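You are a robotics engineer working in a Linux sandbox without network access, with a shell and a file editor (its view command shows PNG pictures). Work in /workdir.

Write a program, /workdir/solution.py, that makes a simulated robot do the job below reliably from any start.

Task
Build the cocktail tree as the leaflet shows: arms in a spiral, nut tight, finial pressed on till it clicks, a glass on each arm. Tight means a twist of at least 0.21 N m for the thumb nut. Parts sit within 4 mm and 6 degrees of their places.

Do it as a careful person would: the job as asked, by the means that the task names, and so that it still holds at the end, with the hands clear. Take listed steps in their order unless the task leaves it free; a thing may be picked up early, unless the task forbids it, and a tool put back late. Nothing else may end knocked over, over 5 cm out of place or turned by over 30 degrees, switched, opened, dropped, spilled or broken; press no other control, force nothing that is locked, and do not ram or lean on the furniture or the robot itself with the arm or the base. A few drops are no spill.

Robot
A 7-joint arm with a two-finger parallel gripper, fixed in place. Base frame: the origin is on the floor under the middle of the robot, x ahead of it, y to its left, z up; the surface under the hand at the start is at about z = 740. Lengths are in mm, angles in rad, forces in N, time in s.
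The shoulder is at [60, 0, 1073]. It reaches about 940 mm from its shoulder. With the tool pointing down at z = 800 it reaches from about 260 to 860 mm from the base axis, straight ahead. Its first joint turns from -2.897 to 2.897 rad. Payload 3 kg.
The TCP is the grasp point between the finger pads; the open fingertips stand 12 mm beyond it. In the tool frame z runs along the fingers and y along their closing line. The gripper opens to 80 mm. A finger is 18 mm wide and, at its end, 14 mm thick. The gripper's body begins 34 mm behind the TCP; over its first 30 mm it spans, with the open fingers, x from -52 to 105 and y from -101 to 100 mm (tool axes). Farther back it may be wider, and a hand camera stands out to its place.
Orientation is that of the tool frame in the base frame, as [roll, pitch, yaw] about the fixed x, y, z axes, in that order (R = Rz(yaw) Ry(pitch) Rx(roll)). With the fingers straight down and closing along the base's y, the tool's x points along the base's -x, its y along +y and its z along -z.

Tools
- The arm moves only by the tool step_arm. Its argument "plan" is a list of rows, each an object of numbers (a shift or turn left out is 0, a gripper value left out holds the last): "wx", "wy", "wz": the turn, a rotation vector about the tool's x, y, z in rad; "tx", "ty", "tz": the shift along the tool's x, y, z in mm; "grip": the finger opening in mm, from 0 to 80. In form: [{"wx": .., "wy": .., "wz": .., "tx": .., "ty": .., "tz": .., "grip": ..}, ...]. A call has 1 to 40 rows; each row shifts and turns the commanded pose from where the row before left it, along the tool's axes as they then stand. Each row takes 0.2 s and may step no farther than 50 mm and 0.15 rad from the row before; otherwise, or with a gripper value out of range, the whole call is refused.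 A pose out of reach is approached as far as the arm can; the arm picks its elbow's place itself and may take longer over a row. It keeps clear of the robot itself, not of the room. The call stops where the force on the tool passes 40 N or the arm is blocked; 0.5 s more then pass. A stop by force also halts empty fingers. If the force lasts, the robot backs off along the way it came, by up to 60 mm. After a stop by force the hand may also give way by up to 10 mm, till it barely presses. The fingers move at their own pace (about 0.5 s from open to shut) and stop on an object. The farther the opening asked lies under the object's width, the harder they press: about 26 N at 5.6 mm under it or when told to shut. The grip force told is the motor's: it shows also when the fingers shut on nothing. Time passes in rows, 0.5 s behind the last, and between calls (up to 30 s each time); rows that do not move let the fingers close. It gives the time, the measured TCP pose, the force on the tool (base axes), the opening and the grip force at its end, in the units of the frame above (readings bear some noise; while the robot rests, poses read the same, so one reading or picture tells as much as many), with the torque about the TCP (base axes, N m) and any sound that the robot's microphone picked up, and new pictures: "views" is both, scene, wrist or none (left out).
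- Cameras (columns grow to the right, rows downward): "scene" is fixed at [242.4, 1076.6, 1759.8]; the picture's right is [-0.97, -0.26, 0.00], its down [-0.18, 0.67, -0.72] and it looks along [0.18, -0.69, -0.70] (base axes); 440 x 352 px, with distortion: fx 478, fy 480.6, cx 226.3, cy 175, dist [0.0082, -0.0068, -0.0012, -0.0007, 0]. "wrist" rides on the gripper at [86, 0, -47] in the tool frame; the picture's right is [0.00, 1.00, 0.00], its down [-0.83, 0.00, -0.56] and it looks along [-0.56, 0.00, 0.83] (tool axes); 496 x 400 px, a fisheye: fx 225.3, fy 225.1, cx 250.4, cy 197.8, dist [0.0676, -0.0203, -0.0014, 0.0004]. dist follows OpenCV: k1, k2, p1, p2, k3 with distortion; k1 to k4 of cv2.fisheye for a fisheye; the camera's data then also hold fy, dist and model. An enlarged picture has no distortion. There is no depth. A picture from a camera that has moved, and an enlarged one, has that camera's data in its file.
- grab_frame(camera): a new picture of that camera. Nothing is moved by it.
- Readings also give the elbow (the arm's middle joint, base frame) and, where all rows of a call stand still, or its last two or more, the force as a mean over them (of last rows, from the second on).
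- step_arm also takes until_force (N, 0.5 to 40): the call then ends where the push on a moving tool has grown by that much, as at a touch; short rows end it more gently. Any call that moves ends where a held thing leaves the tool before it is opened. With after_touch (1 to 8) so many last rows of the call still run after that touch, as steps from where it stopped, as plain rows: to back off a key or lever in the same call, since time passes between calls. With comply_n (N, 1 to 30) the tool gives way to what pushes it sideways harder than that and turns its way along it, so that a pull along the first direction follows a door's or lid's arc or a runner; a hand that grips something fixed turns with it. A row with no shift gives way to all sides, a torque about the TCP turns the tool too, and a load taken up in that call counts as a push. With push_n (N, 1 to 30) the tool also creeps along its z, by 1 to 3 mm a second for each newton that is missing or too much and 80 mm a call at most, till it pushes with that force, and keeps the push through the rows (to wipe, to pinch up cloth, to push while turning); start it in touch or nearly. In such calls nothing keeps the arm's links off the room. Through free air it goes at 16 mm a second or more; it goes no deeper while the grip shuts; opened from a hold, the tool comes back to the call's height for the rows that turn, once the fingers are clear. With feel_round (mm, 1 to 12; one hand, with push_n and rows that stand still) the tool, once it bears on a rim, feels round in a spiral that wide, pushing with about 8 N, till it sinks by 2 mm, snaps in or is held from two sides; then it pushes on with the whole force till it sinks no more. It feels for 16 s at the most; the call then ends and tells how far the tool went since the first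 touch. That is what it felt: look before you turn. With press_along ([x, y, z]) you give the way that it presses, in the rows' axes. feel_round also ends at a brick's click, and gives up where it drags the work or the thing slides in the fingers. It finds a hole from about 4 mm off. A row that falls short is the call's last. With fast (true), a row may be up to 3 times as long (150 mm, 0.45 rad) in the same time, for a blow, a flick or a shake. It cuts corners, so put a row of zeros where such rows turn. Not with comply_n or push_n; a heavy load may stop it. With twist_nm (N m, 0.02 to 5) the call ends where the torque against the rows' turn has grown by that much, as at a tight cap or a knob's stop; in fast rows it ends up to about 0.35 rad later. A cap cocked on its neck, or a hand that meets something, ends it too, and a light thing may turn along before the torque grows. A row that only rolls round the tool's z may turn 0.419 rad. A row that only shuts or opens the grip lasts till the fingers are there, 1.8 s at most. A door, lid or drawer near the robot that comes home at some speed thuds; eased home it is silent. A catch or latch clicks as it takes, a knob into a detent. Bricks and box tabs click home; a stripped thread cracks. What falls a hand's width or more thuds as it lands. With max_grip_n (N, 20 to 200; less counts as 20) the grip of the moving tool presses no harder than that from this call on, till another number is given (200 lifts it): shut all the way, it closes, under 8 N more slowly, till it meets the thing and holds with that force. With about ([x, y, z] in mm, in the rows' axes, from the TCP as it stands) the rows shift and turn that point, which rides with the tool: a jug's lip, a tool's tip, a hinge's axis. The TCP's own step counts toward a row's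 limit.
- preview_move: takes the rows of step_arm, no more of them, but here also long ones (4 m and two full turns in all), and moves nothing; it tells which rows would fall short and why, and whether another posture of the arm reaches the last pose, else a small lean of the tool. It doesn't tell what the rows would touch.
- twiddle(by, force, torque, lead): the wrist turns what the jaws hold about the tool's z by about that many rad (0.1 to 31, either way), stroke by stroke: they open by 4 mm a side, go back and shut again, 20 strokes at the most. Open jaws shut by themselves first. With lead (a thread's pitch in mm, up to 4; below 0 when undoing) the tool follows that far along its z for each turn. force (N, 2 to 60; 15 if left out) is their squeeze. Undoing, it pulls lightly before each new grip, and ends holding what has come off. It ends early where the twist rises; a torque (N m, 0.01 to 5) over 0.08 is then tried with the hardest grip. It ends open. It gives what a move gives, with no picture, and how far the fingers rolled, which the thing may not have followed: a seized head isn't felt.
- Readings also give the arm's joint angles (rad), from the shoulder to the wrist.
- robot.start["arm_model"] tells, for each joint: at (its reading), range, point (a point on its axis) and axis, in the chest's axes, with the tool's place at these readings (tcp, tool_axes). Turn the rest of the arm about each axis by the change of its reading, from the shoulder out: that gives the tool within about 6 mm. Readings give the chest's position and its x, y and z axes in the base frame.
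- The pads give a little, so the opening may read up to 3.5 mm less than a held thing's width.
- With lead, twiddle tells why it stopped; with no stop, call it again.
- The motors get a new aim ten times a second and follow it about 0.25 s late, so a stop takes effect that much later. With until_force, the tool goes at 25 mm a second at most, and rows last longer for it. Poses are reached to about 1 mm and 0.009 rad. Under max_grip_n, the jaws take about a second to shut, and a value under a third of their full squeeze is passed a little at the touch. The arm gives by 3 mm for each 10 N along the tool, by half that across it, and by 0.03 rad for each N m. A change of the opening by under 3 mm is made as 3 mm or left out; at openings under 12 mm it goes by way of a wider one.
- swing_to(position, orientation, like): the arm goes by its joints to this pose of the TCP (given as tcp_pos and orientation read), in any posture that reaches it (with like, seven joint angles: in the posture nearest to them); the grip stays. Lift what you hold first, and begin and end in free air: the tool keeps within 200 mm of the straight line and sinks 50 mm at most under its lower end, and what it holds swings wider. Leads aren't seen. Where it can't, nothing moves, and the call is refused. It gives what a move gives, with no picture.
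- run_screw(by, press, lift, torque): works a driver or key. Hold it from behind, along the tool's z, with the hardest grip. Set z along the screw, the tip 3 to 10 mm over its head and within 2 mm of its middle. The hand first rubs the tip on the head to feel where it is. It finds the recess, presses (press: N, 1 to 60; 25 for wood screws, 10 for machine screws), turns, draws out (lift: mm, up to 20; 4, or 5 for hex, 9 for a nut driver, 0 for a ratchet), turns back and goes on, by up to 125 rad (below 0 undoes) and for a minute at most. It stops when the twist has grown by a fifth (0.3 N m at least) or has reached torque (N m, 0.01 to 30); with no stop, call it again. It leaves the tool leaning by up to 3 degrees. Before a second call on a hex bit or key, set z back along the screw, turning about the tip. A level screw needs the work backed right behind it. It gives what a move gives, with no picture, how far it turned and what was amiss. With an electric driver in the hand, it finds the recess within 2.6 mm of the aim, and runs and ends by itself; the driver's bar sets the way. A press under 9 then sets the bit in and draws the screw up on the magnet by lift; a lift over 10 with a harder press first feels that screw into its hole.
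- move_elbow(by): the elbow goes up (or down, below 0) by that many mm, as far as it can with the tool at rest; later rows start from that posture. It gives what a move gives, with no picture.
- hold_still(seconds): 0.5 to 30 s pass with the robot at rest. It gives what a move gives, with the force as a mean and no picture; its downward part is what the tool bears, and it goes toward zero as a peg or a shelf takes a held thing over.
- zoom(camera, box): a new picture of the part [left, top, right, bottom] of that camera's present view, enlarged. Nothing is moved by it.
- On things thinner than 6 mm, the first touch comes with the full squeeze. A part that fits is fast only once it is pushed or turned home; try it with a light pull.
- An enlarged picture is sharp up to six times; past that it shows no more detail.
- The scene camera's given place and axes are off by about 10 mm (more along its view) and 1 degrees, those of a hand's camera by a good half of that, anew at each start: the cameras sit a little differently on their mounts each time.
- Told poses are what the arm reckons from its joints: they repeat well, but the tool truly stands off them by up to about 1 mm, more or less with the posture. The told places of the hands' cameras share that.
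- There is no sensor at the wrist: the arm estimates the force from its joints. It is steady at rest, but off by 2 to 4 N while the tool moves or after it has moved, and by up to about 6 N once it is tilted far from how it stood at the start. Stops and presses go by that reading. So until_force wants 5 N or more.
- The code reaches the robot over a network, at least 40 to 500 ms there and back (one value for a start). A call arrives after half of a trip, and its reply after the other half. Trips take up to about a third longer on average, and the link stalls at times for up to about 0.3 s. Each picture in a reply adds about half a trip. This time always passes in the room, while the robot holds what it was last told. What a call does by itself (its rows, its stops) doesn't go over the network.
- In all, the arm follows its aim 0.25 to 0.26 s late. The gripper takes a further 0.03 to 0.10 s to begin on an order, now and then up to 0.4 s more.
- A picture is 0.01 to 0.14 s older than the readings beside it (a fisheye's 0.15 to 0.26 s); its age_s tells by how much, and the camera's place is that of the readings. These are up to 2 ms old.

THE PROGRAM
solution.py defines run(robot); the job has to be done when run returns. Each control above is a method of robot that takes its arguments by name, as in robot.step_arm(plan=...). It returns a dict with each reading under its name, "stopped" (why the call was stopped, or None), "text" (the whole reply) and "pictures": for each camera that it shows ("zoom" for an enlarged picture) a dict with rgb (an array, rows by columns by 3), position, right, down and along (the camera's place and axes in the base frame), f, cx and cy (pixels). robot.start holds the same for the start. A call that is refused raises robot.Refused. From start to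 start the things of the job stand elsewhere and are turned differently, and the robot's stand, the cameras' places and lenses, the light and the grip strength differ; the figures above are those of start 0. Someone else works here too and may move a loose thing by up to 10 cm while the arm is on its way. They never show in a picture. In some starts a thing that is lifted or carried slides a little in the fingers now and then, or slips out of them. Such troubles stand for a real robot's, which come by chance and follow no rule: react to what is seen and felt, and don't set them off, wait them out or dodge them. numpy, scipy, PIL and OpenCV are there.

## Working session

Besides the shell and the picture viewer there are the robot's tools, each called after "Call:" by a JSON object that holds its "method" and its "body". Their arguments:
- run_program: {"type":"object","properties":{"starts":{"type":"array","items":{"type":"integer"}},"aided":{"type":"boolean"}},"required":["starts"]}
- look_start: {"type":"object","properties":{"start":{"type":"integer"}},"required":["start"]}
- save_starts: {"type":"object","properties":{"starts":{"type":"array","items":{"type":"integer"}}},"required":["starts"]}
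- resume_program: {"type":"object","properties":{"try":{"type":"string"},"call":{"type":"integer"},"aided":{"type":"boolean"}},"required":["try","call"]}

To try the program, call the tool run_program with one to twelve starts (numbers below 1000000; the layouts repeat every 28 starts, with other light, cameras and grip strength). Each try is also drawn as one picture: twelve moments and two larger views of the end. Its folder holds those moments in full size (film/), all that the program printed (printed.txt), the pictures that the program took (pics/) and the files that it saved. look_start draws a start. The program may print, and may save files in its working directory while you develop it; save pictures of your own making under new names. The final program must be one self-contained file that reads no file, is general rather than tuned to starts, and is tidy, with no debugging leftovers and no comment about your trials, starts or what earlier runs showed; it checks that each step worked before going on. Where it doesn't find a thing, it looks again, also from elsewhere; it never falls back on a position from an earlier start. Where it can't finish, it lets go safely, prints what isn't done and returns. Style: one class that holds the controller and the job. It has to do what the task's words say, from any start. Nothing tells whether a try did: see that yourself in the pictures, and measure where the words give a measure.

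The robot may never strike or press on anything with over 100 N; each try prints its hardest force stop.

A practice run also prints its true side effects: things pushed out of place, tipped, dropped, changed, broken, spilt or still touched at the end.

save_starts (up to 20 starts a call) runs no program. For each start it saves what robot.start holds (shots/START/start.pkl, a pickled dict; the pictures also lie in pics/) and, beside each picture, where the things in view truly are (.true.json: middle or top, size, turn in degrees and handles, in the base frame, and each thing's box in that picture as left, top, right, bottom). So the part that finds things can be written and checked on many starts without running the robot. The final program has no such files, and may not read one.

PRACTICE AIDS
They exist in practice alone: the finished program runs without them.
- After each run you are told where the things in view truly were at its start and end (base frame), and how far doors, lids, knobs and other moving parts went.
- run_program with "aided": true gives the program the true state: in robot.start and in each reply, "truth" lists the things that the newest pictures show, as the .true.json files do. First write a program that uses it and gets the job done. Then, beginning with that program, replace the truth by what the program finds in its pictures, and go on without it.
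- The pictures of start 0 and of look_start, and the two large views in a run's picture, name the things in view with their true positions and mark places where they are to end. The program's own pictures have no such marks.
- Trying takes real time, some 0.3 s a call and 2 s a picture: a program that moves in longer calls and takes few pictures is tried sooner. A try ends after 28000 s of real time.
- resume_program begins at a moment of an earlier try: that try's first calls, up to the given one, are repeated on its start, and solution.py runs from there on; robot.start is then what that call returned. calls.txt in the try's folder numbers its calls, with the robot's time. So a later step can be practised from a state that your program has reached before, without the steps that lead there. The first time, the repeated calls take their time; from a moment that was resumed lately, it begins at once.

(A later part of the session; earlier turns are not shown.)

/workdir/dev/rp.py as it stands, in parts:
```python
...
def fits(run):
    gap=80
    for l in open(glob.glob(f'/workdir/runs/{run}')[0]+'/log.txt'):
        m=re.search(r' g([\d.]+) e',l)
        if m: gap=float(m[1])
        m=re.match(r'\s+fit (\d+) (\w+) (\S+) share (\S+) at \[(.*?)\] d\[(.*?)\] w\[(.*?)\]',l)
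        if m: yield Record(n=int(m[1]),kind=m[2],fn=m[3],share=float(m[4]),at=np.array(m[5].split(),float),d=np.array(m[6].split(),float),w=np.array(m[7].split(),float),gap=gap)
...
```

Call:
{"method": "run_program", "body": {"starts": [20,21,22,23,24,25,26,27,101,202,311,403]}}

```text
start 20: the program ran to its end; ended at 1540 s after 673 calls; force stops 1, the hardest at 40 N; side effects: none; picture: runs/027_start20/film.png
truly, at the start (base frame, mm): tree arm middle [759.0, -57.0, 746.0], turned -84.0 degrees; banded shooter glass middle [194.0, -247.0, 768.0], turned 47.0 degrees; tree spacer middle [63.0, -293.0, 747.0], turned 15.0 degrees; tree arm middle [600.0, -65.0, 746.0], turned -50.0 degrees; banded shooter glass middle [133.0, -392.0, 768.0], turned -154.0 degrees; tree spacer middle [239.0, -315.0, 747.0], turned 107.0 degrees; tree arm middle [536.0, -111.0, 746.0], turned -54.0 degrees; banded shooter glass middle [46.0, -438.0, 768.0], turned 37.0 degrees; tree spacer middle [257.0, -239.0, 747.0], turned -97.0 degrees; tree arm middle [823.0, -284.0, 746.0], turned -68.0 degrees; banded shooter glass middle [211.0, -421.0, 768.0], turned 120.0 degrees; tree spacer middle [26.0, -553.0, 747.0], turned -132.0 degrees; tree arm middle [662.0, -219.0, 746.0], turned -58.0 degrees; banded shooter glass middle [-54.0, -497.0, 768.0], turned -122.0 degrees; tree spacer middle [148.0, -524.0, 747.0], turned -130.0 degrees; tree arm middle [365.0, -159.0, 746.0], turned 172.0 degrees
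truly, at the end (base frame, mm): tree arm middle [436.0, -303.0, 880.0], turned 28.0 degrees; banded shooter glass middle [314.0, -372.0, 827.0], turned 62.0 degrees; tree spacer middle [392.0, -327.0, 841.0], turned 73.0 degrees; tree arm middle [436.0, -353.0, 854.0], turned -31.0 degrees; banded shooter glass middle [391.0, -417.0, 853.0], turned -139.0 degrees; tree spacer middle [393.0, -326.0, 789.0], turned 170.0 degrees; tree arm middle [348.0, -352.0, 802.0], turned -150.0 degrees; banded shooter glass middle [471.0, -374.0, 879.0], turned 66.0 degrees; tree spacer middle [392.0, -327.0, 893.0], turned 161.0 degrees; tree arm middle [393.0, -276.0, 906.0], turned 89.0 degrees; banded shooter glass middle [315.0, -281.0, 801.0], turned 75.0 degrees; tree spacer middle [392.0, -327.0, 867.0], turned 152.0 degrees; tree arm middle [391.0, -377.0, 828.0], turned -91.0 degrees; banded shooter glass middle [-124.0, -519.0, 760.0], turned -87.0 degrees; tree spacer middle [392.0, -327.0, 815.0], turned 98.0 degrees; tree arm middle [348.0, -302.0, 776.0], turned 150.0 degrees
Setback: the arm was stopped on its way.
Setback: the arm sits badly in the fingers.
Setback: the finial slipped out of the fingers.
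Setback: the finial sits badly in the fingers.
Setback: the finial sits badly in the fingers.
Setback: the finial is not on its seat.
Setback: the finial slipped out of the fingers.
Setback: the glass slipped out of the fingers.
Setback: the hand has no room to take the glass.
Setback: the hand has no room to take the glass.
Setback: no glass is in sight.
Setback: the hand has no room to take the glass.
Setback: the hand has no room to take the glass.
Setback: no glass is in sight.
Setback: the hand has no room to take the glass.
Setback: the hand has no room to take the glass.
Stopped, as the hand has no room to take the glass. Not done: glass 6.

start 21: the program ran to its end; ended at 587 s after 326 calls; force stops 0; side effects: none; picture: runs/027_start21/film.png
truly, at the start (base frame, mm): tree arm middle [533.0, 557.0, 746.0], turned -7.0 degrees; banded shooter glass middle [337.0, -181.0, 768.0], turned 46.0 degrees; tree spacer middle [293.0, -106.0, 747.0], turned 43.0 degrees; tree arm middle [505.0, 493.0, 746.0], turned -13.0 degrees; banded shooter glass middle [519.0, -223.0, 768.0], turned -159.0 degrees; tree spacer middle [296.0, 41.0, 747.0], turned -126.0 degrees; tree arm middle [642.0, 283.0, 746.0], turned -8.0 degrees; banded shooter glass middle [428.0, 70.0, 768.0], turned 97.0 degrees; tree spacer middle [688.0, -157.0, 747.0], turned 170.0 degrees; tree arm middle [732.0, 569.0, 746.0], turned 57.0 degrees; banded shooter glass middle [444.0, -26.0, 768.0], turned 54.0 degrees; tree spacer middle [404.0, -81.0, 747.0], turned 65.0 degrees; tree arm middle [416.0, 269.0, 746.0], turned 170.0 degrees; banded shooter glass middle [588.0, -135.0, 768.0], turned -173.0 degrees; tree spacer middle [384.0, 7.0, 747.0], turned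 101.0 degrees; tree arm middle [753.0, 400.0, 746.0], turned -146.0 degrees
truly, at the end (base frame, mm): tree arm middle [557.0, 201.0, 879.0], turned 75.0 degrees; banded shooter glass middle [337.0, -181.0, 768.0], turned 46.0 degrees; tree spacer middle [543.0, 152.0, 868.0], turned 19.0 degrees; tree arm middle [592.0, 165.0, 852.0], turned 15.0 degrees; banded shooter glass middle [519.0, -223.0, 768.0], turned -159.0 degrees; tree spacer middle [544.0, 153.0, 789.0], turned -134.0 degrees; tree arm middle [531.0, 104.0, 800.0], turned -105.0 degrees; banded shooter glass middle [428.0, 70.0, 768.0], turned 97.0 degrees; tree spacer middle [544.0, 153.0, 842.0], turned 173.0 degrees; tree arm middle [732.0, 569.0, 746.0], turned 57.0 degrees; banded shooter glass middle [670.0, -278.0, 768.0], turned -94.0 degrees; tree spacer middle [543.0, 152.0, 815.0], turned -168.0 degrees; tree arm middle [495.0, 139.0, 776.0], turned -165.0 degrees; banded shooter glass middle [588.0, -135.0, 768.0], turned -173.0 degrees; tree spacer middle [544.0, 152.0, 895.0], turned 28.0 degrees; tree arm middle [579.0, 117.0, 826.0], turned -45.0 degrees
Setback: the hand has no room to take the arm.
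Setback: the hand has no room to take the arm.
Setback: no arm is in sight.
Setback: the hand has no room to take the arm.
Setback: the hand has no room to take the arm.
Setback: no arm is in sight.
Setback: the hand has no room to take the arm.
Setback: the hand has no room to take the arm.
Stopped, as the hand has no room to take the arm. Not done: arm 6, nut, finial, glass 1, glass 2, glass 3, glass 4, glass 5, glass 6.

start 22: the program ran to its end; ended at 929 s after 480 calls; force stops 0; side effects: none; picture: runs/027_start22/film.png
truly, at the start (base frame, mm): tree arm middle [774.0, -17.0, 746.0], turned -13.0 degrees; banded shooter glass middle [249.0, -706.0, 768.0], turned -135.0 degrees; tree spacer middle [99.0, -356.0, 747.0], turned -137.0 degrees; tree arm middle [607.0, -44.0, 746.0], turned -53.0 degrees; banded shooter glass middle [224.0, -227.0, 768.0], turned -68.0 degrees; tree spacer middle [188.0, -464.0, 747.0], turned -59.0 degrees; tree arm middle [474.0, -140.0, 746.0], turned -135.0 degrees; banded shooter glass middle [76.0, -286.0, 768.0], turned -179.0 degrees; tree spacer middle [144.0, -273.0, 747.0], turned 44.0 degrees; tree arm middle [802.0, -244.0, 746.0], turned -56.0 degrees; banded shooter glass middle [229.0, -382.0, 768.0], turned 152.0 degrees; tree spacer middle [40.0, -617.0, 747.0], turned -139.0 degrees; tree arm middle [679.0, -206.0, 746.0], turned -60.0 degrees; banded shooter glass middle [78.0, -513.0, 768.0], turned -116.0 degrees; tree spacer middle [-20.0, -363.0, 747.0], turned 34.0 degrees; tree arm middle [551.0, -297.0, 746.0], turned -85.0 degrees
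truly, at the end (base frame, mm): tree arm middle [436.0, -302.0, 880.0], turned 29.0 degrees; banded shooter glass middle [394.0, -237.0, 931.0], turned -165.0 degrees; tree spacer middle [392.0, -327.0, 841.0], turned 60.0 degrees; tree arm middle [436.0, -353.0, 854.0], turned -31.0 degrees; banded shooter glass middle [313.0, -372.0, 827.0], turned -143.0 degrees; tree spacer middle [392.0, -327.0, 789.0], turned -163.0 degrees; tree arm middle [348.0, -352.0, 802.0], turned -150.0 degrees; banded shooter glass middle [391.0, -416.0, 853.0], turned -164.0 degrees; tree spacer middle [392.0, -327.0, 815.0], turned -167.0 degrees; tree arm middle [393.0, -276.0, 905.0], turned 89.0 degrees; banded shooter glass middle [314.0, -282.0, 801.0], turned 151.0 degrees; tree spacer middle [392.0, -327.0, 893.0], turned -36.0 degrees; tree arm middle [392.0, -377.0, 828.0], turned -91.0 degrees; banded shooter glass middle [471.0, -283.0, 905.0], turned 49.0 degrees; tree spacer middle [392.0, -327.0, 867.0], turned -99.0 degrees; tree arm middle [348.0, -302.0, 776.0], turned 150.0 degrees
Setback: the spacer is no longer there.
The cocktail tree is built.

start 23: the program ran to its end; ended at 895 s after 393 calls; force stops 0; side effects: none; picture: runs/027_start23/film.png
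truly, at the start (base frame, mm): tree arm middle [648.0, 465.0, 746.0], turned -155.0 degrees; banded shooter glass middle [517.0, -478.0, 768.0], turned 1.0 degrees; tree spacer middle [402.0, -276.0, 747.0], turned -28.0 degrees; tree arm middle [532.0, 360.0, 746.0], turned 78.0 degrees; banded shooter glass middle [315.0, -255.0, 768.0], turned -50.0 degrees; tree spacer middle [379.0, -149.0, 747.0], turned 179.0 degrees; tree arm middle [432.0, 182.0, 746.0], turned 130.0 degrees; banded shooter glass middle [530.0, -280.0, 768.0], turned -39.0 degrees; tree spacer middle [391.0, -95.0, 747.0], turned -149.0 degrees; tree arm middle [788.0, 350.0, 746.0], turned 20.0 degrees; banded shooter glass middle [603.0, -317.0, 768.0], turned 0.0 degrees; tree spacer middle [556.0, -371.0, 747.0], turned 82.0 degrees; tree arm middle [705.0, 265.0, 746.0], turned -34.0 degrees; banded shooter glass middle [405.0, -409.0, 768.0], turned 155.0 degrees; tree spacer middle [440.0, -232.0, 747.0], turned -43.0 degrees; tree arm middle [651.0, 136.0, 746.0], turned -7.0 degrees
truly, at the end (base frame, mm): tree arm middle [557.0, -11.0, 853.0], turned 15.0 degrees; banded shooter glass middle [517.0, -478.0, 768.0], turned 1.0 degrees; tree spacer middle [508.0, -24.0, 842.0], turned -60.0 degrees; tree arm middle [495.0, -73.0, 800.0], turned -105.0 degrees; banded shooter glass middle [315.0, -255.0, 768.0], turned -50.0 degrees; tree spacer middle [478.0, -124.0, 751.0], turned -19.0 degrees; tree arm middle [460.0, -38.0, 776.0], turned -165.0 degrees; banded shooter glass middle [530.0, -280.0, 768.0], turned -39.0 degrees; tree arm middle [788.0, 350.0, 746.0], turned 20.0 degrees; banded shooter glass middle [603.0, -317.0, 768.0], turned 0.0 degrees; tree spacer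 middle [509.0, -24.0, 868.0], turned 33.0 degrees; tree arm middle [544.0, -60.0, 826.0], turned -45.0 degrees; banded shooter glass middle [405.0, -409.0, 768.0], turned 155.0 degrees; tree spacer middle [509.0, -24.0, 815.0], turned 115.0 degrees; tree arm middle [521.0, 24.0, 879.0], turned 75.0 degrees; banded shooter glass middle [307.0, -372.0, 768.0], turned 143.0 degrees
Setback: the spacer slipped out of the fingers.
Setback: no spacer is in sight.
Setback: no spacer is in sight.
Setback: no spacer is in sight.
Setback: the spacer is not where it seemed.
Setback: no spacer is in sight.
Setback: the spacer is no longer there.
Setback: no spacer is in sight.
Setback: no spacer is in sight.
Stopped, as no spacer is in sight. Not done: spacer 5, arm 6, nut, finial, glass 1, glass 2, glass 3, glass 4, glass 5, glass 6.

start 24: the program ran to its end; ended at 1038 s after 468 calls; force stops 0; side effects: none; picture: runs/027_start24/film.png
truly, at the start (base frame, mm): tree arm middle [116.0, 775.0, 746.0], turned 108.0 degrees; banded shooter glass middle [455.0, 27.0, 768.0], turned 91.0 degrees; tree spacer middle [531.0, 148.0, 747.0], turned 42.0 degrees; tree arm middle [147.0, 572.0, 746.0], turned -80.0 degrees; banded shooter glass middle [544.0, -5.0, 768.0], turned -47.0 degrees; tree spacer middle [253.0, 288.0, 747.0], turned 140.0 degrees; tree arm middle [239.0, 438.0, 746.0], turned -8.0 degrees; banded shooter glass middle [749.0, 207.0, 768.0], turned 25.0 degrees; tree spacer middle [336.0, 165.0, 747.0], turned 174.0 degrees; tree arm middle [288.0, 795.0, 746.0], turned 46.0 degrees; banded shooter glass middle [371.0, 252.0, 768.0], turned 113.0 degrees; tree spacer middle [296.0, 231.0, 747.0], turned 167.0 degrees;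 tree arm middle [269.0, 679.0, 746.0], turned 26.0 degrees; banded shooter glass middle [484.0, 238.0, 768.0], turned -31.0 degrees; tree spacer middle [661.0, 201.0, 747.0], turned 161.0 degrees; tree arm middle [304.0, 593.0, 746.0], turned 58.0 degrees
truly, at the end (base frame, mm): tree arm middle [376.0, 393.0, 906.0], turned 179.0 degrees; banded shooter glass middle [474.0, 470.0, 879.0], turned 166.0 degrees; tree spacer middle [427.0, 392.0, 867.0], turned -32.0 degrees; tree arm middle [477.0, 392.0, 828.0], turned -1.0 degrees; banded shooter glass middle [336.0, 394.0, 931.0], turned -17.0 degrees; tree spacer middle [427.0, 392.0, 789.0], turned -170.0 degrees; tree arm middle [402.0, 349.0, 776.0], turned -120.0 degrees; banded shooter glass middle [384.0, 471.0, 905.0], turned -125.0 degrees; tree spacer middle [427.0, 392.0, 841.0], turned 10.0 degrees; tree arm middle [402.0, 436.0, 880.0], turned 119.0 degrees; banded shooter glass middle [382.0, 315.0, 801.0], turned 98.0 degrees; tree spacer middle [427.0, 393.0, 815.0], turned 153.0 degrees; tree arm middle [452.0, 436.0, 854.0], turned 59.0 degrees; banded shooter glass middle [472.0, 315.0, 827.0], turned -46.0 degrees; tree spacer middle [427.0, 392.0, 893.0], turned -169.0 degrees; tree arm middle [452.0, 348.0, 802.0], turned -60.0 degrees
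The cocktail tree is built.

start 25: the program ran to its end; ended at 898 s after 450 calls; force stops 0; side effects: none; picture: runs/027_start25/film.png
truly, at the start (base frame, mm): tree arm middle [100.0, 696.0, 746.0], turned 87.0 degrees; banded shooter glass middle [638.0, 31.0, 768.0], turned -96.0 degrees; tree spacer middle [602.0, -122.0, 747.0], turned 131.0 degrees; tree arm middle [273.0, 343.0, 746.0], turned -61.0 degrees; banded shooter glass middle [510.0, 4.0, 768.0], turned -3.0 degrees; tree spacer middle [642.0, 171.0, 747.0], turned 36.0 degrees; tree arm middle [199.0, 511.0, 746.0], turned -142.0 degrees; banded shooter glass middle [735.0, -76.0, 768.0], turned -22.0 degrees; tree spacer middle [319.0, 208.0, 747.0], turned -63.0 degrees; tree arm middle [280.0, 772.0, 746.0], turned -85.0 degrees; banded shooter glass middle [476.0, 124.0, 768.0], turned -79.0 degrees; tree spacer middle [539.0, 173.0, 747.0], turned 77.0 degrees; tree arm middle [406.0, 706.0, 746.0], turned 21.0 degrees; banded shooter glass middle [387.0, 156.0, 768.0], turned 126.0 degrees; tree spacer middle [492.0, -88.0, 747.0], turned 110.0 degrees; tree arm middle [388.0, 566.0, 746.0], turned 63.0 degrees
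truly, at the end (base frame, mm): tree arm middle [402.0, 386.0, 879.0], turned 120.0 degrees; banded shooter glass middle [638.0, 31.0, 768.0], turned -96.0 degrees; tree spacer middle [427.0, 342.0, 895.0], turned -171.0 degrees; tree arm middle [402.0, 298.0, 776.0], turned -120.0 degrees; banded shooter glass middle [510.0, 4.0, 768.0], turned -3.0 degrees; tree spacer middle [427.0, 342.0, 841.0], turned 152.0 degrees; tree arm middle [477.0, 342.0, 826.0], turned 0.0 degrees; banded shooter glass middle [735.0, -76.0, 768.0], turned -22.0 degrees; tree spacer middle [427.0, 342.0, 789.0], turned -13.0 degrees; tree arm middle [452.0, 386.0, 852.0], turned 60.0 degrees; banded shooter glass middle [476.0, 124.0, 768.0], turned -79.0 degrees; tree spacer middle [427.0, 342.0, 815.0], turned -59.0 degrees; tree arm middle [376.0, 342.0, 902.0], turned -180.0 degrees; banded shooter glass middle [387.0, 156.0, 768.0], turned 126.0 degrees; tree spacer middle [427.0, 342.0, 868.0], turned 33.0 degrees; tree arm middle [453.0, 298.0, 800.0], turned -59.0 degrees
Setback: the nut slipped out of the fingers.
Setback: no nut is in sight.
Setback: no nut is in sight.
Setback: no nut is in sight.
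Setback: no nut is in sight.
Setback: no nut is in sight.
Setback: no nut is in sight.
Setback: no nut is in sight.
Stopped, as no nut is in sight. Not done: nut, finial, glass 1, glass 2, glass 3, glass 4, glass 5, glass 6.

start 26: the program ran to its end; ended at 1136 s after 535 calls; force stops 0; side effects: none; picture: runs/027_start26/film.png
truly, at the start (base frame, mm): tree arm middle [713.0, -27.0, 746.0], turned -36.0 degrees; banded shooter glass middle [274.0, -426.0, 768.0], turned 70.0 degrees; tree spacer middle [247.0, -250.0, 747.0], turned -49.0 degrees; tree arm middle [669.0, -141.0, 746.0], turned -26.0 degrees; banded shooter glass middle [154.0, -605.0, 768.0], turned -93.0 degrees; tree spacer middle [40.0, -373.0, 747.0], turned -85.0 degrees; tree arm middle [521.0, -163.0, 746.0], turned -6.0 degrees; banded shooter glass middle [283.0, -325.0, 768.0], turned 121.0 degrees; tree spacer middle [129.0, -265.0, 747.0], turned 25.0 degrees; tree arm middle [867.0, -65.0, 746.0], turned -89.0 degrees; banded shooter glass middle [14.0, -469.0, 768.0], turned -129.0 degrees; tree spacer middle [103.0, -319.0, 747.0], turned -166.0 degrees; tree arm middle [847.0, -237.0, 746.0], turned 33.0 degrees; banded shooter glass middle [205.0, -716.0, 768.0], turned 99.0 degrees; tree spacer middle [181.0, -274.0, 747.0], turned 5.0 degrees; tree arm middle [617.0, -300.0, 746.0], turned 97.0 degrees
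truly, at the end (base frame, mm): tree arm middle [486.0, -352.0, 854.0], turned -30.0 degrees; banded shooter glass middle [364.0, -372.0, 827.0], turned 85.0 degrees; tree spacer middle [442.0, -326.0, 789.0], turned -60.0 degrees; tree arm middle [442.0, -377.0, 828.0], turned -90.0 degrees; banded shooter glass middle [520.0, -372.0, 879.0], turned -3.0 degrees; tree spacer middle [442.0, -327.0, 893.0], turned -47.0 degrees; tree arm middle [398.0, -302.0, 776.0], turned 150.0 degrees; banded shooter glass middle [365.0, -282.0, 801.0], turned 75.0 degrees; tree spacer middle [442.0, -327.0, 841.0], turned -119.0 degrees; tree arm middle [442.0, -276.0, 906.0], turned 90.0 degrees; banded shooter glass middle [521.0, -283.0, 905.0], turned 35.0 degrees; tree spacer middle [442.0, -327.0, 867.0], turned 104.0 degrees; tree arm middle [486.0, -302.0, 880.0], turned 29.0 degrees; banded shooter glass middle [442.0, -236.0, 931.0], turned 113.0 degrees; tree spacer middle [443.0, -327.0, 815.0], turned -1.0 degrees; tree arm middle [398.0, -352.0, 802.0], turned -151.0 degrees
Setback: the spacer is not where it seemed.
Setback: the arm slipped out of the fingers.
Setback: the arm slipped out of the fingers.
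Setback: the arm slipped out of the fingers.
Setback: the nut caught on the stud.
Setback: the finial sits badly in the fingers.
The cocktail tree is built.

start 27: the program ran to its end; ended at 1006 s after 487 calls; force stops 0; side effects: none; picture: runs/027_start27/film.png
truly, at the start (base frame, mm): tree arm middle [431.0, 529.0, 746.0], turned -144.0 degrees; banded shooter glass middle [460.0, 184.0, 768.0], turned 55.0 degrees; tree spacer middle [374.0, 123.0, 747.0], turned 97.0 degrees; tree arm middle [456.0, 360.0, 746.0], turned -7.0 degrees; banded shooter glass middle [425.0, -228.0, 768.0], turned -115.0 degrees; tree spacer middle [407.0, -113.0, 747.0], turned -164.0 degrees; tree arm middle [331.0, 199.0, 746.0], turned -106.0 degrees; banded shooter glass middle [323.0, -466.0, 768.0], turned -118.0 degrees; tree spacer middle [263.0, -303.0, 747.0], turned 93.0 degrees; tree arm middle [527.0, 455.0, 746.0], turned -27.0 degrees; banded shooter glass middle [584.0, -380.0, 768.0], turned 8.0 degrees; tree spacer middle [375.0, -344.0, 747.0], turned 124.0 degrees; tree arm middle [660.0, 302.0, 746.0], turned -6.0 degrees; banded shooter glass middle [251.0, -218.0, 768.0], turned 38.0 degrees; tree spacer middle [267.0, -116.0, 747.0], turned -161.0 degrees; tree arm middle [578.0, 150.0, 746.0], turned 4.0 degrees
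truly, at the end (base frame, mm): tree arm middle [437.0, 47.0, 906.0], turned 135.0 degrees; banded shooter glass middle [386.0, -13.0, 801.0], turned 175.0 degrees; tree spacer middle [473.0, 11.0, 815.0], turned 24.0 degrees; tree arm middle [522.0, 24.0, 854.0], turned 15.0 degrees; banded shooter glass middle [449.0, -77.0, 827.0], turned -130.0 degrees; tree spacer middle [473.0, 11.0, 789.0], turned 137.0 degrees; tree arm middle [460.0, -38.0, 802.0], turned -105.0 degrees; banded shooter glass middle [410.0, 75.0, 931.0], turned -88.0 degrees; tree spacer middle [473.0, 11.0, 867.0], turned -13.0 degrees; tree arm middle [486.0, 60.0, 880.0], turned 74.0 degrees; banded shooter glass middle [498.0, 98.0, 905.0], turned -157.0 degrees; tree spacer middle [473.0, 11.0, 841.0], turned -174.0 degrees; tree arm middle [509.0, -25.0, 828.0], turned -45.0 degrees; banded shooter glass middle [537.0, -53.0, 853.0], turned 52.0 degrees; tree spacer middle [473.0, 10.0, 893.0], turned -179.0 degrees; tree arm middle [424.0, -2.0, 776.0], turned -165.0 degrees
Setback: the spacer is no longer there.
Setback: the fingers missed the spacer.
Setback: the spacer is no longer there.
The cocktail tree is built.

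start 101: the program ran to its end; ended at 1089 s after 494 calls; force stops 0; side effects: none; picture: runs/027_start101/film.png
truly, at the start (base frame, mm): tree arm middle [163.0, 692.0, 746.0], turned -165.0 degrees; banded shooter glass middle [731.0, 86.0, 768.0], turned 117.0 degrees; tree spacer middle [507.0, 206.0, 747.0], turned -138.0 degrees; tree arm middle [296.0, 341.0, 746.0], turned 14.0 degrees; banded shooter glass middle [425.0, 178.0, 768.0], turned -4.0 degrees; tree spacer middle [589.0, 22.0, 747.0], turned 8.0 degrees; tree arm middle [196.0, 521.0, 746.0], turned -15.0 degrees; banded shooter glass middle [659.0, -53.0, 768.0], turned -71.0 degrees; tree spacer middle [706.0, 200.0, 747.0], turned 125.0 degrees; tree arm middle [473.0, 776.0, 746.0], turned -175.0 degrees; banded shooter glass middle [521.0, 147.0, 768.0], turned -80.0 degrees; tree spacer middle [492.0, 59.0, 747.0], turned 87.0 degrees; tree arm middle [400.0, 629.0, 746.0], turned 15.0 degrees; banded shooter glass middle [637.0, 160.0, 768.0], turned 10.0 degrees; tree spacer middle [775.0, 170.0, 747.0], turned 152.0 degrees; tree arm middle [397.0, 495.0, 746.0], turned 164.0 degrees
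truly, at the end (base frame, mm): tree arm middle [452.0, 386.0, 880.0], turned 119.0 degrees; banded shooter glass middle [523.0, 420.0, 879.0], turned -138.0 degrees; tree spacer middle [477.0, 342.0, 893.0], turned -161.0 degrees; tree arm middle [502.0, 298.0, 802.0], turned -60.0 degrees; banded shooter glass middle [432.0, 263.0, 801.0], turned -3.0 degrees; tree spacer middle [477.0, 342.0, 841.0], turned -134.0 degrees; tree arm middle [527.0, 342.0, 828.0], turned 0.0 degrees; banded shooter glass middle [432.0, 422.0, 905.0], turned 93.0 degrees; tree spacer middle [477.0, 343.0, 789.0], turned 93.0 degrees; tree arm middle [426.0, 342.0, 906.0], turned 179.0 degrees; banded shooter glass middle [566.0, 342.0, 853.0], turned 129.0 degrees; tree spacer middle [476.0, 343.0, 815.0], turned 4.0 degrees; tree arm middle [502.0, 386.0, 854.0], turned 60.0 degrees; banded shooter glass middle [522.0, 264.0, 827.0], turned 25.0 degrees; tree spacer middle [476.0, 342.0, 867.0], turned -18.0 degrees; tree arm middle [452.0, 298.0, 776.0], turned -120.0 degrees
Setback: the arm's hub caught on the pole.
The cocktail tree is built.

start 202: the program ran to its end; ended at 913 s after 473 calls; force stops 0; side effects: none; picture: runs/027_start202/film.png
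truly, at the start (base frame, mm): tree arm middle [519.0, 402.0, 746.0], turned -152.0 degrees; banded shooter glass middle [350.0, -74.0, 768.0], turned 62.0 degrees; tree spacer middle [496.0, 176.0, 747.0], turned -36.0 degrees; tree arm middle [390.0, 293.0, 746.0], turned -73.0 degrees; banded shooter glass middle [344.0, -364.0, 768.0], turned 40.0 degrees; tree spacer middle [260.0, -155.0, 747.0], turned 109.0 degrees; tree arm middle [330.0, 155.0, 746.0], turned 91.0 degrees; banded shooter glass middle [636.0, -349.0, 768.0], turned -122.0 degrees; tree spacer middle [396.0, -181.0, 747.0], turned -52.0 degrees; tree arm middle [709.0, 455.0, 746.0], turned 156.0 degrees; banded shooter glass middle [438.0, -413.0, 768.0], turned 87.0 degrees; tree spacer middle [203.0, -339.0, 747.0], turned 177.0 degrees; tree arm middle [690.0, 302.0, 746.0], turned 154.0 degrees; banded shooter glass middle [550.0, -304.0, 768.0], turned -136.0 degrees; tree spacer middle [275.0, -478.0, 747.0], turned -116.0 degrees; tree arm middle [562.0, 229.0, 746.0], turned -21.0 degrees
truly, at the end (base frame, mm): tree arm middle [487.0, 59.0, 880.0], turned 74.0 degrees; banded shooter glass middle [410.0, 75.0, 931.0], turned 47.0 degrees; tree arm middle [509.0, -25.0, 828.0], turned -45.0 degrees; banded shooter glass middle [561.0, 33.0, 879.0], turned 145.0 degrees; tree spacer middle [473.0, 11.0, 841.0], turned 3.0 degrees; tree arm middle [424.0, -2.0, 776.0], turned -165.0 degrees; banded shooter glass middle [536.0, -54.0, 853.0], turned -107.0 degrees; tree arm middle [437.0, 47.0, 905.0], turned 135.0 degrees; banded shooter glass middle [497.0, 97.0, 905.0], turned -108.0 degrees; tree spacer middle [473.0, 11.0, 867.0], turned 58.0 degrees; tree arm middle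 [522.0, 24.0, 854.0], turned 15.0 degrees; banded shooter glass middle [450.0, -76.0, 827.0], turned -77.0 degrees; tree spacer middle [473.0, 11.0, 893.0], turned -27.0 degrees; tree arm middle [460.0, -38.0, 802.0], turned -105.0 degrees; banded shooter glass middle [386.0, -13.0, 801.0], turned -47.0 degrees; thumb nut middle [473.0, 11.0, 918.0], turned 32.0 degrees
Setback: the spacer is not where it seemed.
Setback: the hand met something at the tree.
The cocktail tree is built.

start 311: the program ran to its end; ended at 1036 s after 496 calls; force stops 0; side effects: none; picture: runs/027_start311/film.png
truly, at the start (base frame, mm): tree arm middle [854.0, 46.0, 746.0], turned -10.0 degrees; banded shooter glass middle [342.0, -307.0, 768.0], turned 28.0 degrees; tree spacer middle [255.0, -265.0, 747.0], turned 170.0 degrees; tree arm middle [761.0, -133.0, 746.0], turned 74.0 degrees; banded shooter glass middle [348.0, -518.0, 768.0], turned 70.0 degrees; tree spacer middle [84.0, -371.0, 747.0], turned -133.0 degrees; tree arm middle [666.0, -72.0, 746.0], turned 94.0 degrees; banded shooter glass middle [356.0, -636.0, 768.0], turned 65.0 degrees; tree spacer middle [286.0, -188.0, 747.0], turned -76.0 degrees; tree arm middle [884.0, -169.0, 746.0], turned -20.0 degrees; banded shooter glass middle [194.0, -622.0, 768.0], turned 56.0 degrees; tree spacer middle [448.0, -109.0, 747.0], turned -20.0 degrees; tree arm middle [549.0, -102.0, 746.0], turned 71.0 degrees; banded shooter glass middle [311.0, -409.0, 768.0], turned 93.0 degrees; tree spacer middle [38.0, -338.0, 747.0], turned 170.0 degrees; tree arm middle [817.0, -296.0, 746.0], turned 23.0 degrees
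truly, at the end (base frame, mm): tree arm middle [543.0, -226.0, 906.0], turned 89.0 degrees; banded shooter glass middle [465.0, -232.0, 801.0], turned -106.0 degrees; tree spacer middle [542.0, -277.0, 841.0], turned -176.0 degrees; tree arm middle [542.0, -327.0, 828.0], turned -91.0 degrees; banded shooter glass middle [541.0, -367.0, 853.0], turned 130.0 degrees; tree spacer middle [542.0, -277.0, 867.0], turned 93.0 degrees; tree arm middle [498.0, -302.0, 802.0], turned -150.0 degrees; banded shooter glass middle [622.0, -233.0, 905.0], turned 155.0 degrees; tree spacer middle [542.0, -277.0, 815.0], turned -92.0 degrees; tree arm middle [586.0, -253.0, 880.0], turned 28.0 degrees; banded shooter glass middle [545.0, -187.0, 931.0], turned -109.0 degrees; tree spacer middle [543.0, -277.0, 789.0], turned 73.0 degrees; tree arm middle [498.0, -252.0, 776.0], turned 150.0 degrees; banded shooter glass middle [464.0, -322.0, 827.0], turned -117.0 degrees; tree spacer middle [542.0, -277.0, 893.0], turned -87.0 degrees; tree arm middle [585.0, -303.0, 854.0], turned -31.0 degrees
The cocktail tree is built.

start 403: the program ran to its end; ended at 858 s after 480 calls; force stops 0; side effects: none; picture: runs/027_start403/film.png
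truly, at the start (base frame, mm): tree arm middle [111.0, 731.0, 746.0], turned 158.0 degrees; banded shooter glass middle [657.0, 105.0, 768.0], turned 56.0 degrees; tree spacer middle [388.0, 271.0, 747.0], turned 24.0 degrees; tree arm middle [160.0, 548.0, 746.0], turned -115.0 degrees; banded shooter glass middle [507.0, 16.0, 768.0], turned 161.0 degrees; tree spacer middle [582.0, 133.0, 747.0], turned 112.0 degrees; tree arm middle [256.0, 371.0, 746.0], turned -105.0 degrees; banded shooter glass middle [641.0, -27.0, 768.0], turned -51.0 degrees; tree spacer middle [656.0, 179.0, 747.0], turned 6.0 degrees; tree arm middle [329.0, 813.0, 746.0], turned 23.0 degrees; banded shooter glass middle [726.0, 261.0, 768.0], turned -79.0 degrees; tree spacer middle [539.0, -88.0, 747.0], turned -140.0 degrees; tree arm middle [291.0, 713.0, 746.0], turned 11.0 degrees; banded shooter glass middle [489.0, 147.0, 768.0], turned -126.0 degrees; tree spacer middle [346.0, 160.0, 747.0], turned 21.0 degrees; tree arm middle [348.0, 581.0, 746.0], turned 0.0 degrees
truly, at the end (base frame, mm): tree arm middle [452.0, 436.0, 854.0], turned 59.0 degrees; banded shooter glass middle [474.0, 470.0, 879.0], turned 116.0 degrees; tree spacer middle [427.0, 392.0, 789.0], turned -22.0 degrees; tree arm middle [452.0, 348.0, 802.0], turned -60.0 degrees; banded shooter glass middle [383.0, 472.0, 905.0], turned -49.0 degrees; tree spacer middle [427.0, 393.0, 841.0], turned 44.0 degrees; tree arm middle [402.0, 349.0, 776.0], turned -120.0 degrees; banded shooter glass middle [336.0, 394.0, 931.0], turned -36.0 degrees; tree spacer middle [427.0, 392.0, 867.0], turned 140.0 degrees; tree arm middle [376.0, 393.0, 905.0], turned 179.0 degrees; banded shooter glass middle [473.0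, 314.0, 827.0], turned -65.0 degrees; tree spacer middle [427.0, 392.0, 893.0], turned -170.0 degrees; tree arm middle [477.0, 392.0, 828.0], turned -1.0 degrees; banded shooter glass middle [382.0, 314.0, 801.0], turned 144.0 degrees; tree spacer middle [427.0, 393.0, 815.0], turned -35.0 degrees; tree arm middle [402.0, 436.0, 880.0], turned 119.0 degrees
Setback: the arm is not where it seemed.
Setback: the spacer is no longer there.
Setback: the spacer is not where it seemed.
The cocktail tree is built.
```

```bash
cd /workdir && ls runs/027_start25/film | head -20; ls runs/027_start25/pics | tail -6; for s in 20 21 23 25; do echo $s; tail -2 runs/027_start$s/calls.txt; done
```

```text
00_0s.png
01_43s.png
02_71s.png
03_108s.png
04_154s.png
05_198s.png
06_285s.png
07_364s.png
08_507s.png
09_702s.png
10_786s.png
11_898s.png
497_wrist.json
497_wrist.png
499_wrist.json
499_wrist.png
501_wrist.json
501_wrist.png
20
672 1533.1 s grab_frame
673 1539.9 s step_arm
21
325 580.6 s grab_frame
326 586.6 s step_arm
23
392 887.7 s grab_frame
393 894.5 s step_arm
25
449 891.6 s grab_frame
450 898.1 s step_arm
```

View /workdir/runs/027_start25/film.png

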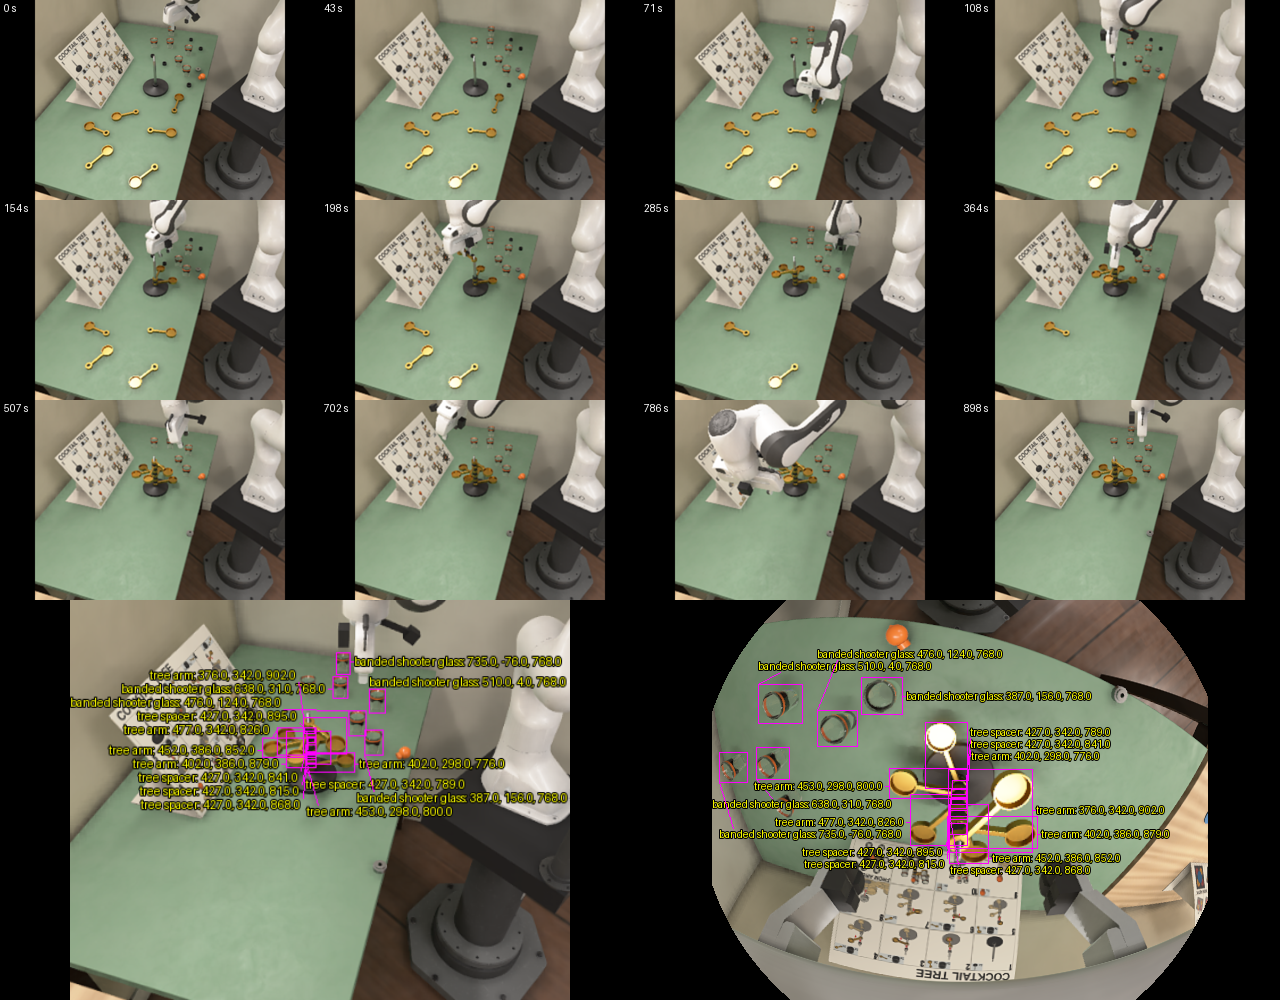

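```bash
cd /workdir && python3 - <<'E'
import cv2,numpy as np
ims=[cv2.imread(f'runs/027_start{s}/film.png')[600:,40:1220] for s in (20,21,23)]
cv2.imwrite('v/t17.png',np.vstack(ims))
E
```

```text
(no output)
```

View /workdir/v/t17.png

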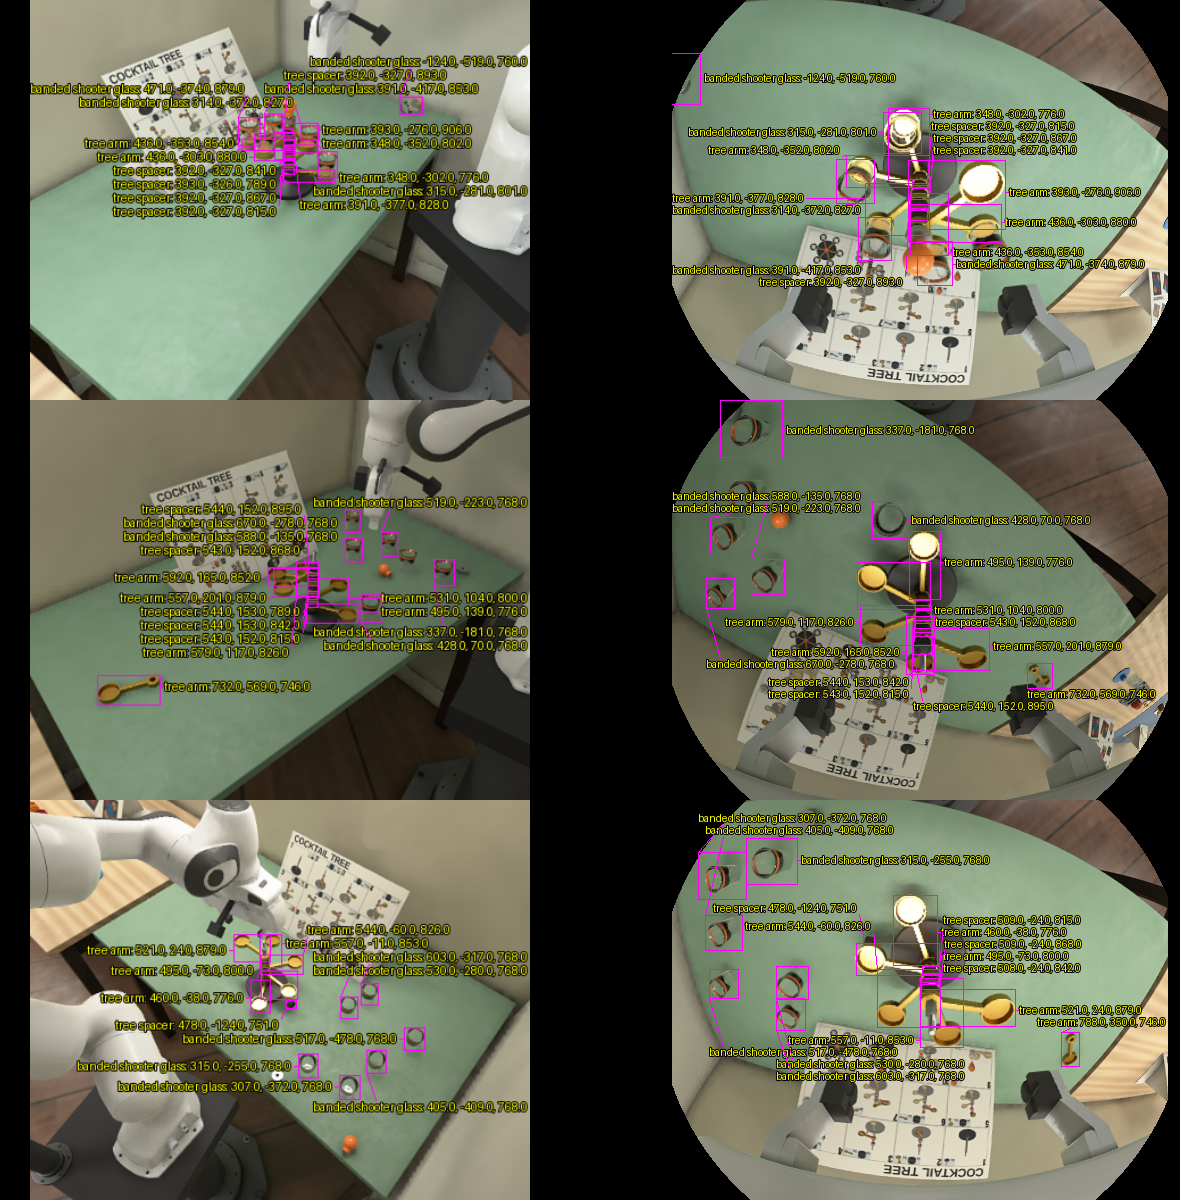

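```bash
cd /workdir && for f in runs/*/log.txt; do grep -B2 -H "slipped" $f | grep -v "fit " | sed 's/Mz[-0-9.]* //; s/ e-\?[0-9]* q\[[^]]*\]//; s/F\[[^]]*\]//; s#runs/##; s#/log.txt##' | cut -c1-215; done | grep -v "^--" | head -60
```

```text
021_start10-204 t320 set_grip<grab<take p[271.0, 630.5, 754.3]  g7.3  
021_start10-205 t321 travel<bring_camera<over_stud p[293.2, 605.5, 832.2]  g0.0 stopped in row 4: the held thing left the tool; the commanded pose is now the measured one 
021_start10:>> 205 Setback: the arm slipped out of the fingers.
021_start2-80 t150 set_grip<grab<take p[405.6, 212.0, 754.6]  g7.2  
021_start2-81 t152 travel<bring_camera<over_stud p[437.8, 205.6, 878.7]  g0.0 stopped in row 5: the held thing left the tool; the commanded pose is now the measured one 
021_start2:>> 81 Setback: the arm slipped out of the fingers.
021_start2-380 t744 set_grip<grab<take p[548.7, -149.5, 786.0]  g45.0  
021_start2-381 t746 travel<fit_glass<_p p[533.5, -87.1, 873.4]  g0.0 stopped in row 4: the held thing left the tool; the commanded pose is now the measured one 
021_start2:>> 381 Setback: the glass slipped out of the fingers.
022_start4-33 t81 set_grip<grab<take p[470.2, 146.5, 786.6]  g46.1  
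022_start4-34 t82 travel<_build<_run_code p[485.9, 147.0, 866.4]  g0.0 stopped in row 4: the held thing left the tool; the commanded pose is now the measured one 
022_start4:>> 34 FAILED glass the glass slipped out of the fingers
023_start0-159 t333 set_grip<grab<take p[307.7, -76.6, 755.5]  g22.4  
023_start0-160 t335 travel<bring_camera<over_stud p[353.1, -78.4, 833.5]  g0.0 stopped in row 6: the held thing left the tool; the commanded pose is now the measured one ['heard: thud']
023_start0:>> 160 Setback: the spacer slipped out of the fingers.
023_start10-220 t350 set_grip<grab<take p[300.8, 662.0, 754.4]  g7.3  
023_start10-221 t351 travel<bring_camera<over_stud p[317.9, 638.1, 832.9]  g0.0 stopped in row 4: the held thing left the tool; the commanded pose is now the measured one 
023_start10:>> 221 Setback: the arm slipped out of the fingers.
```

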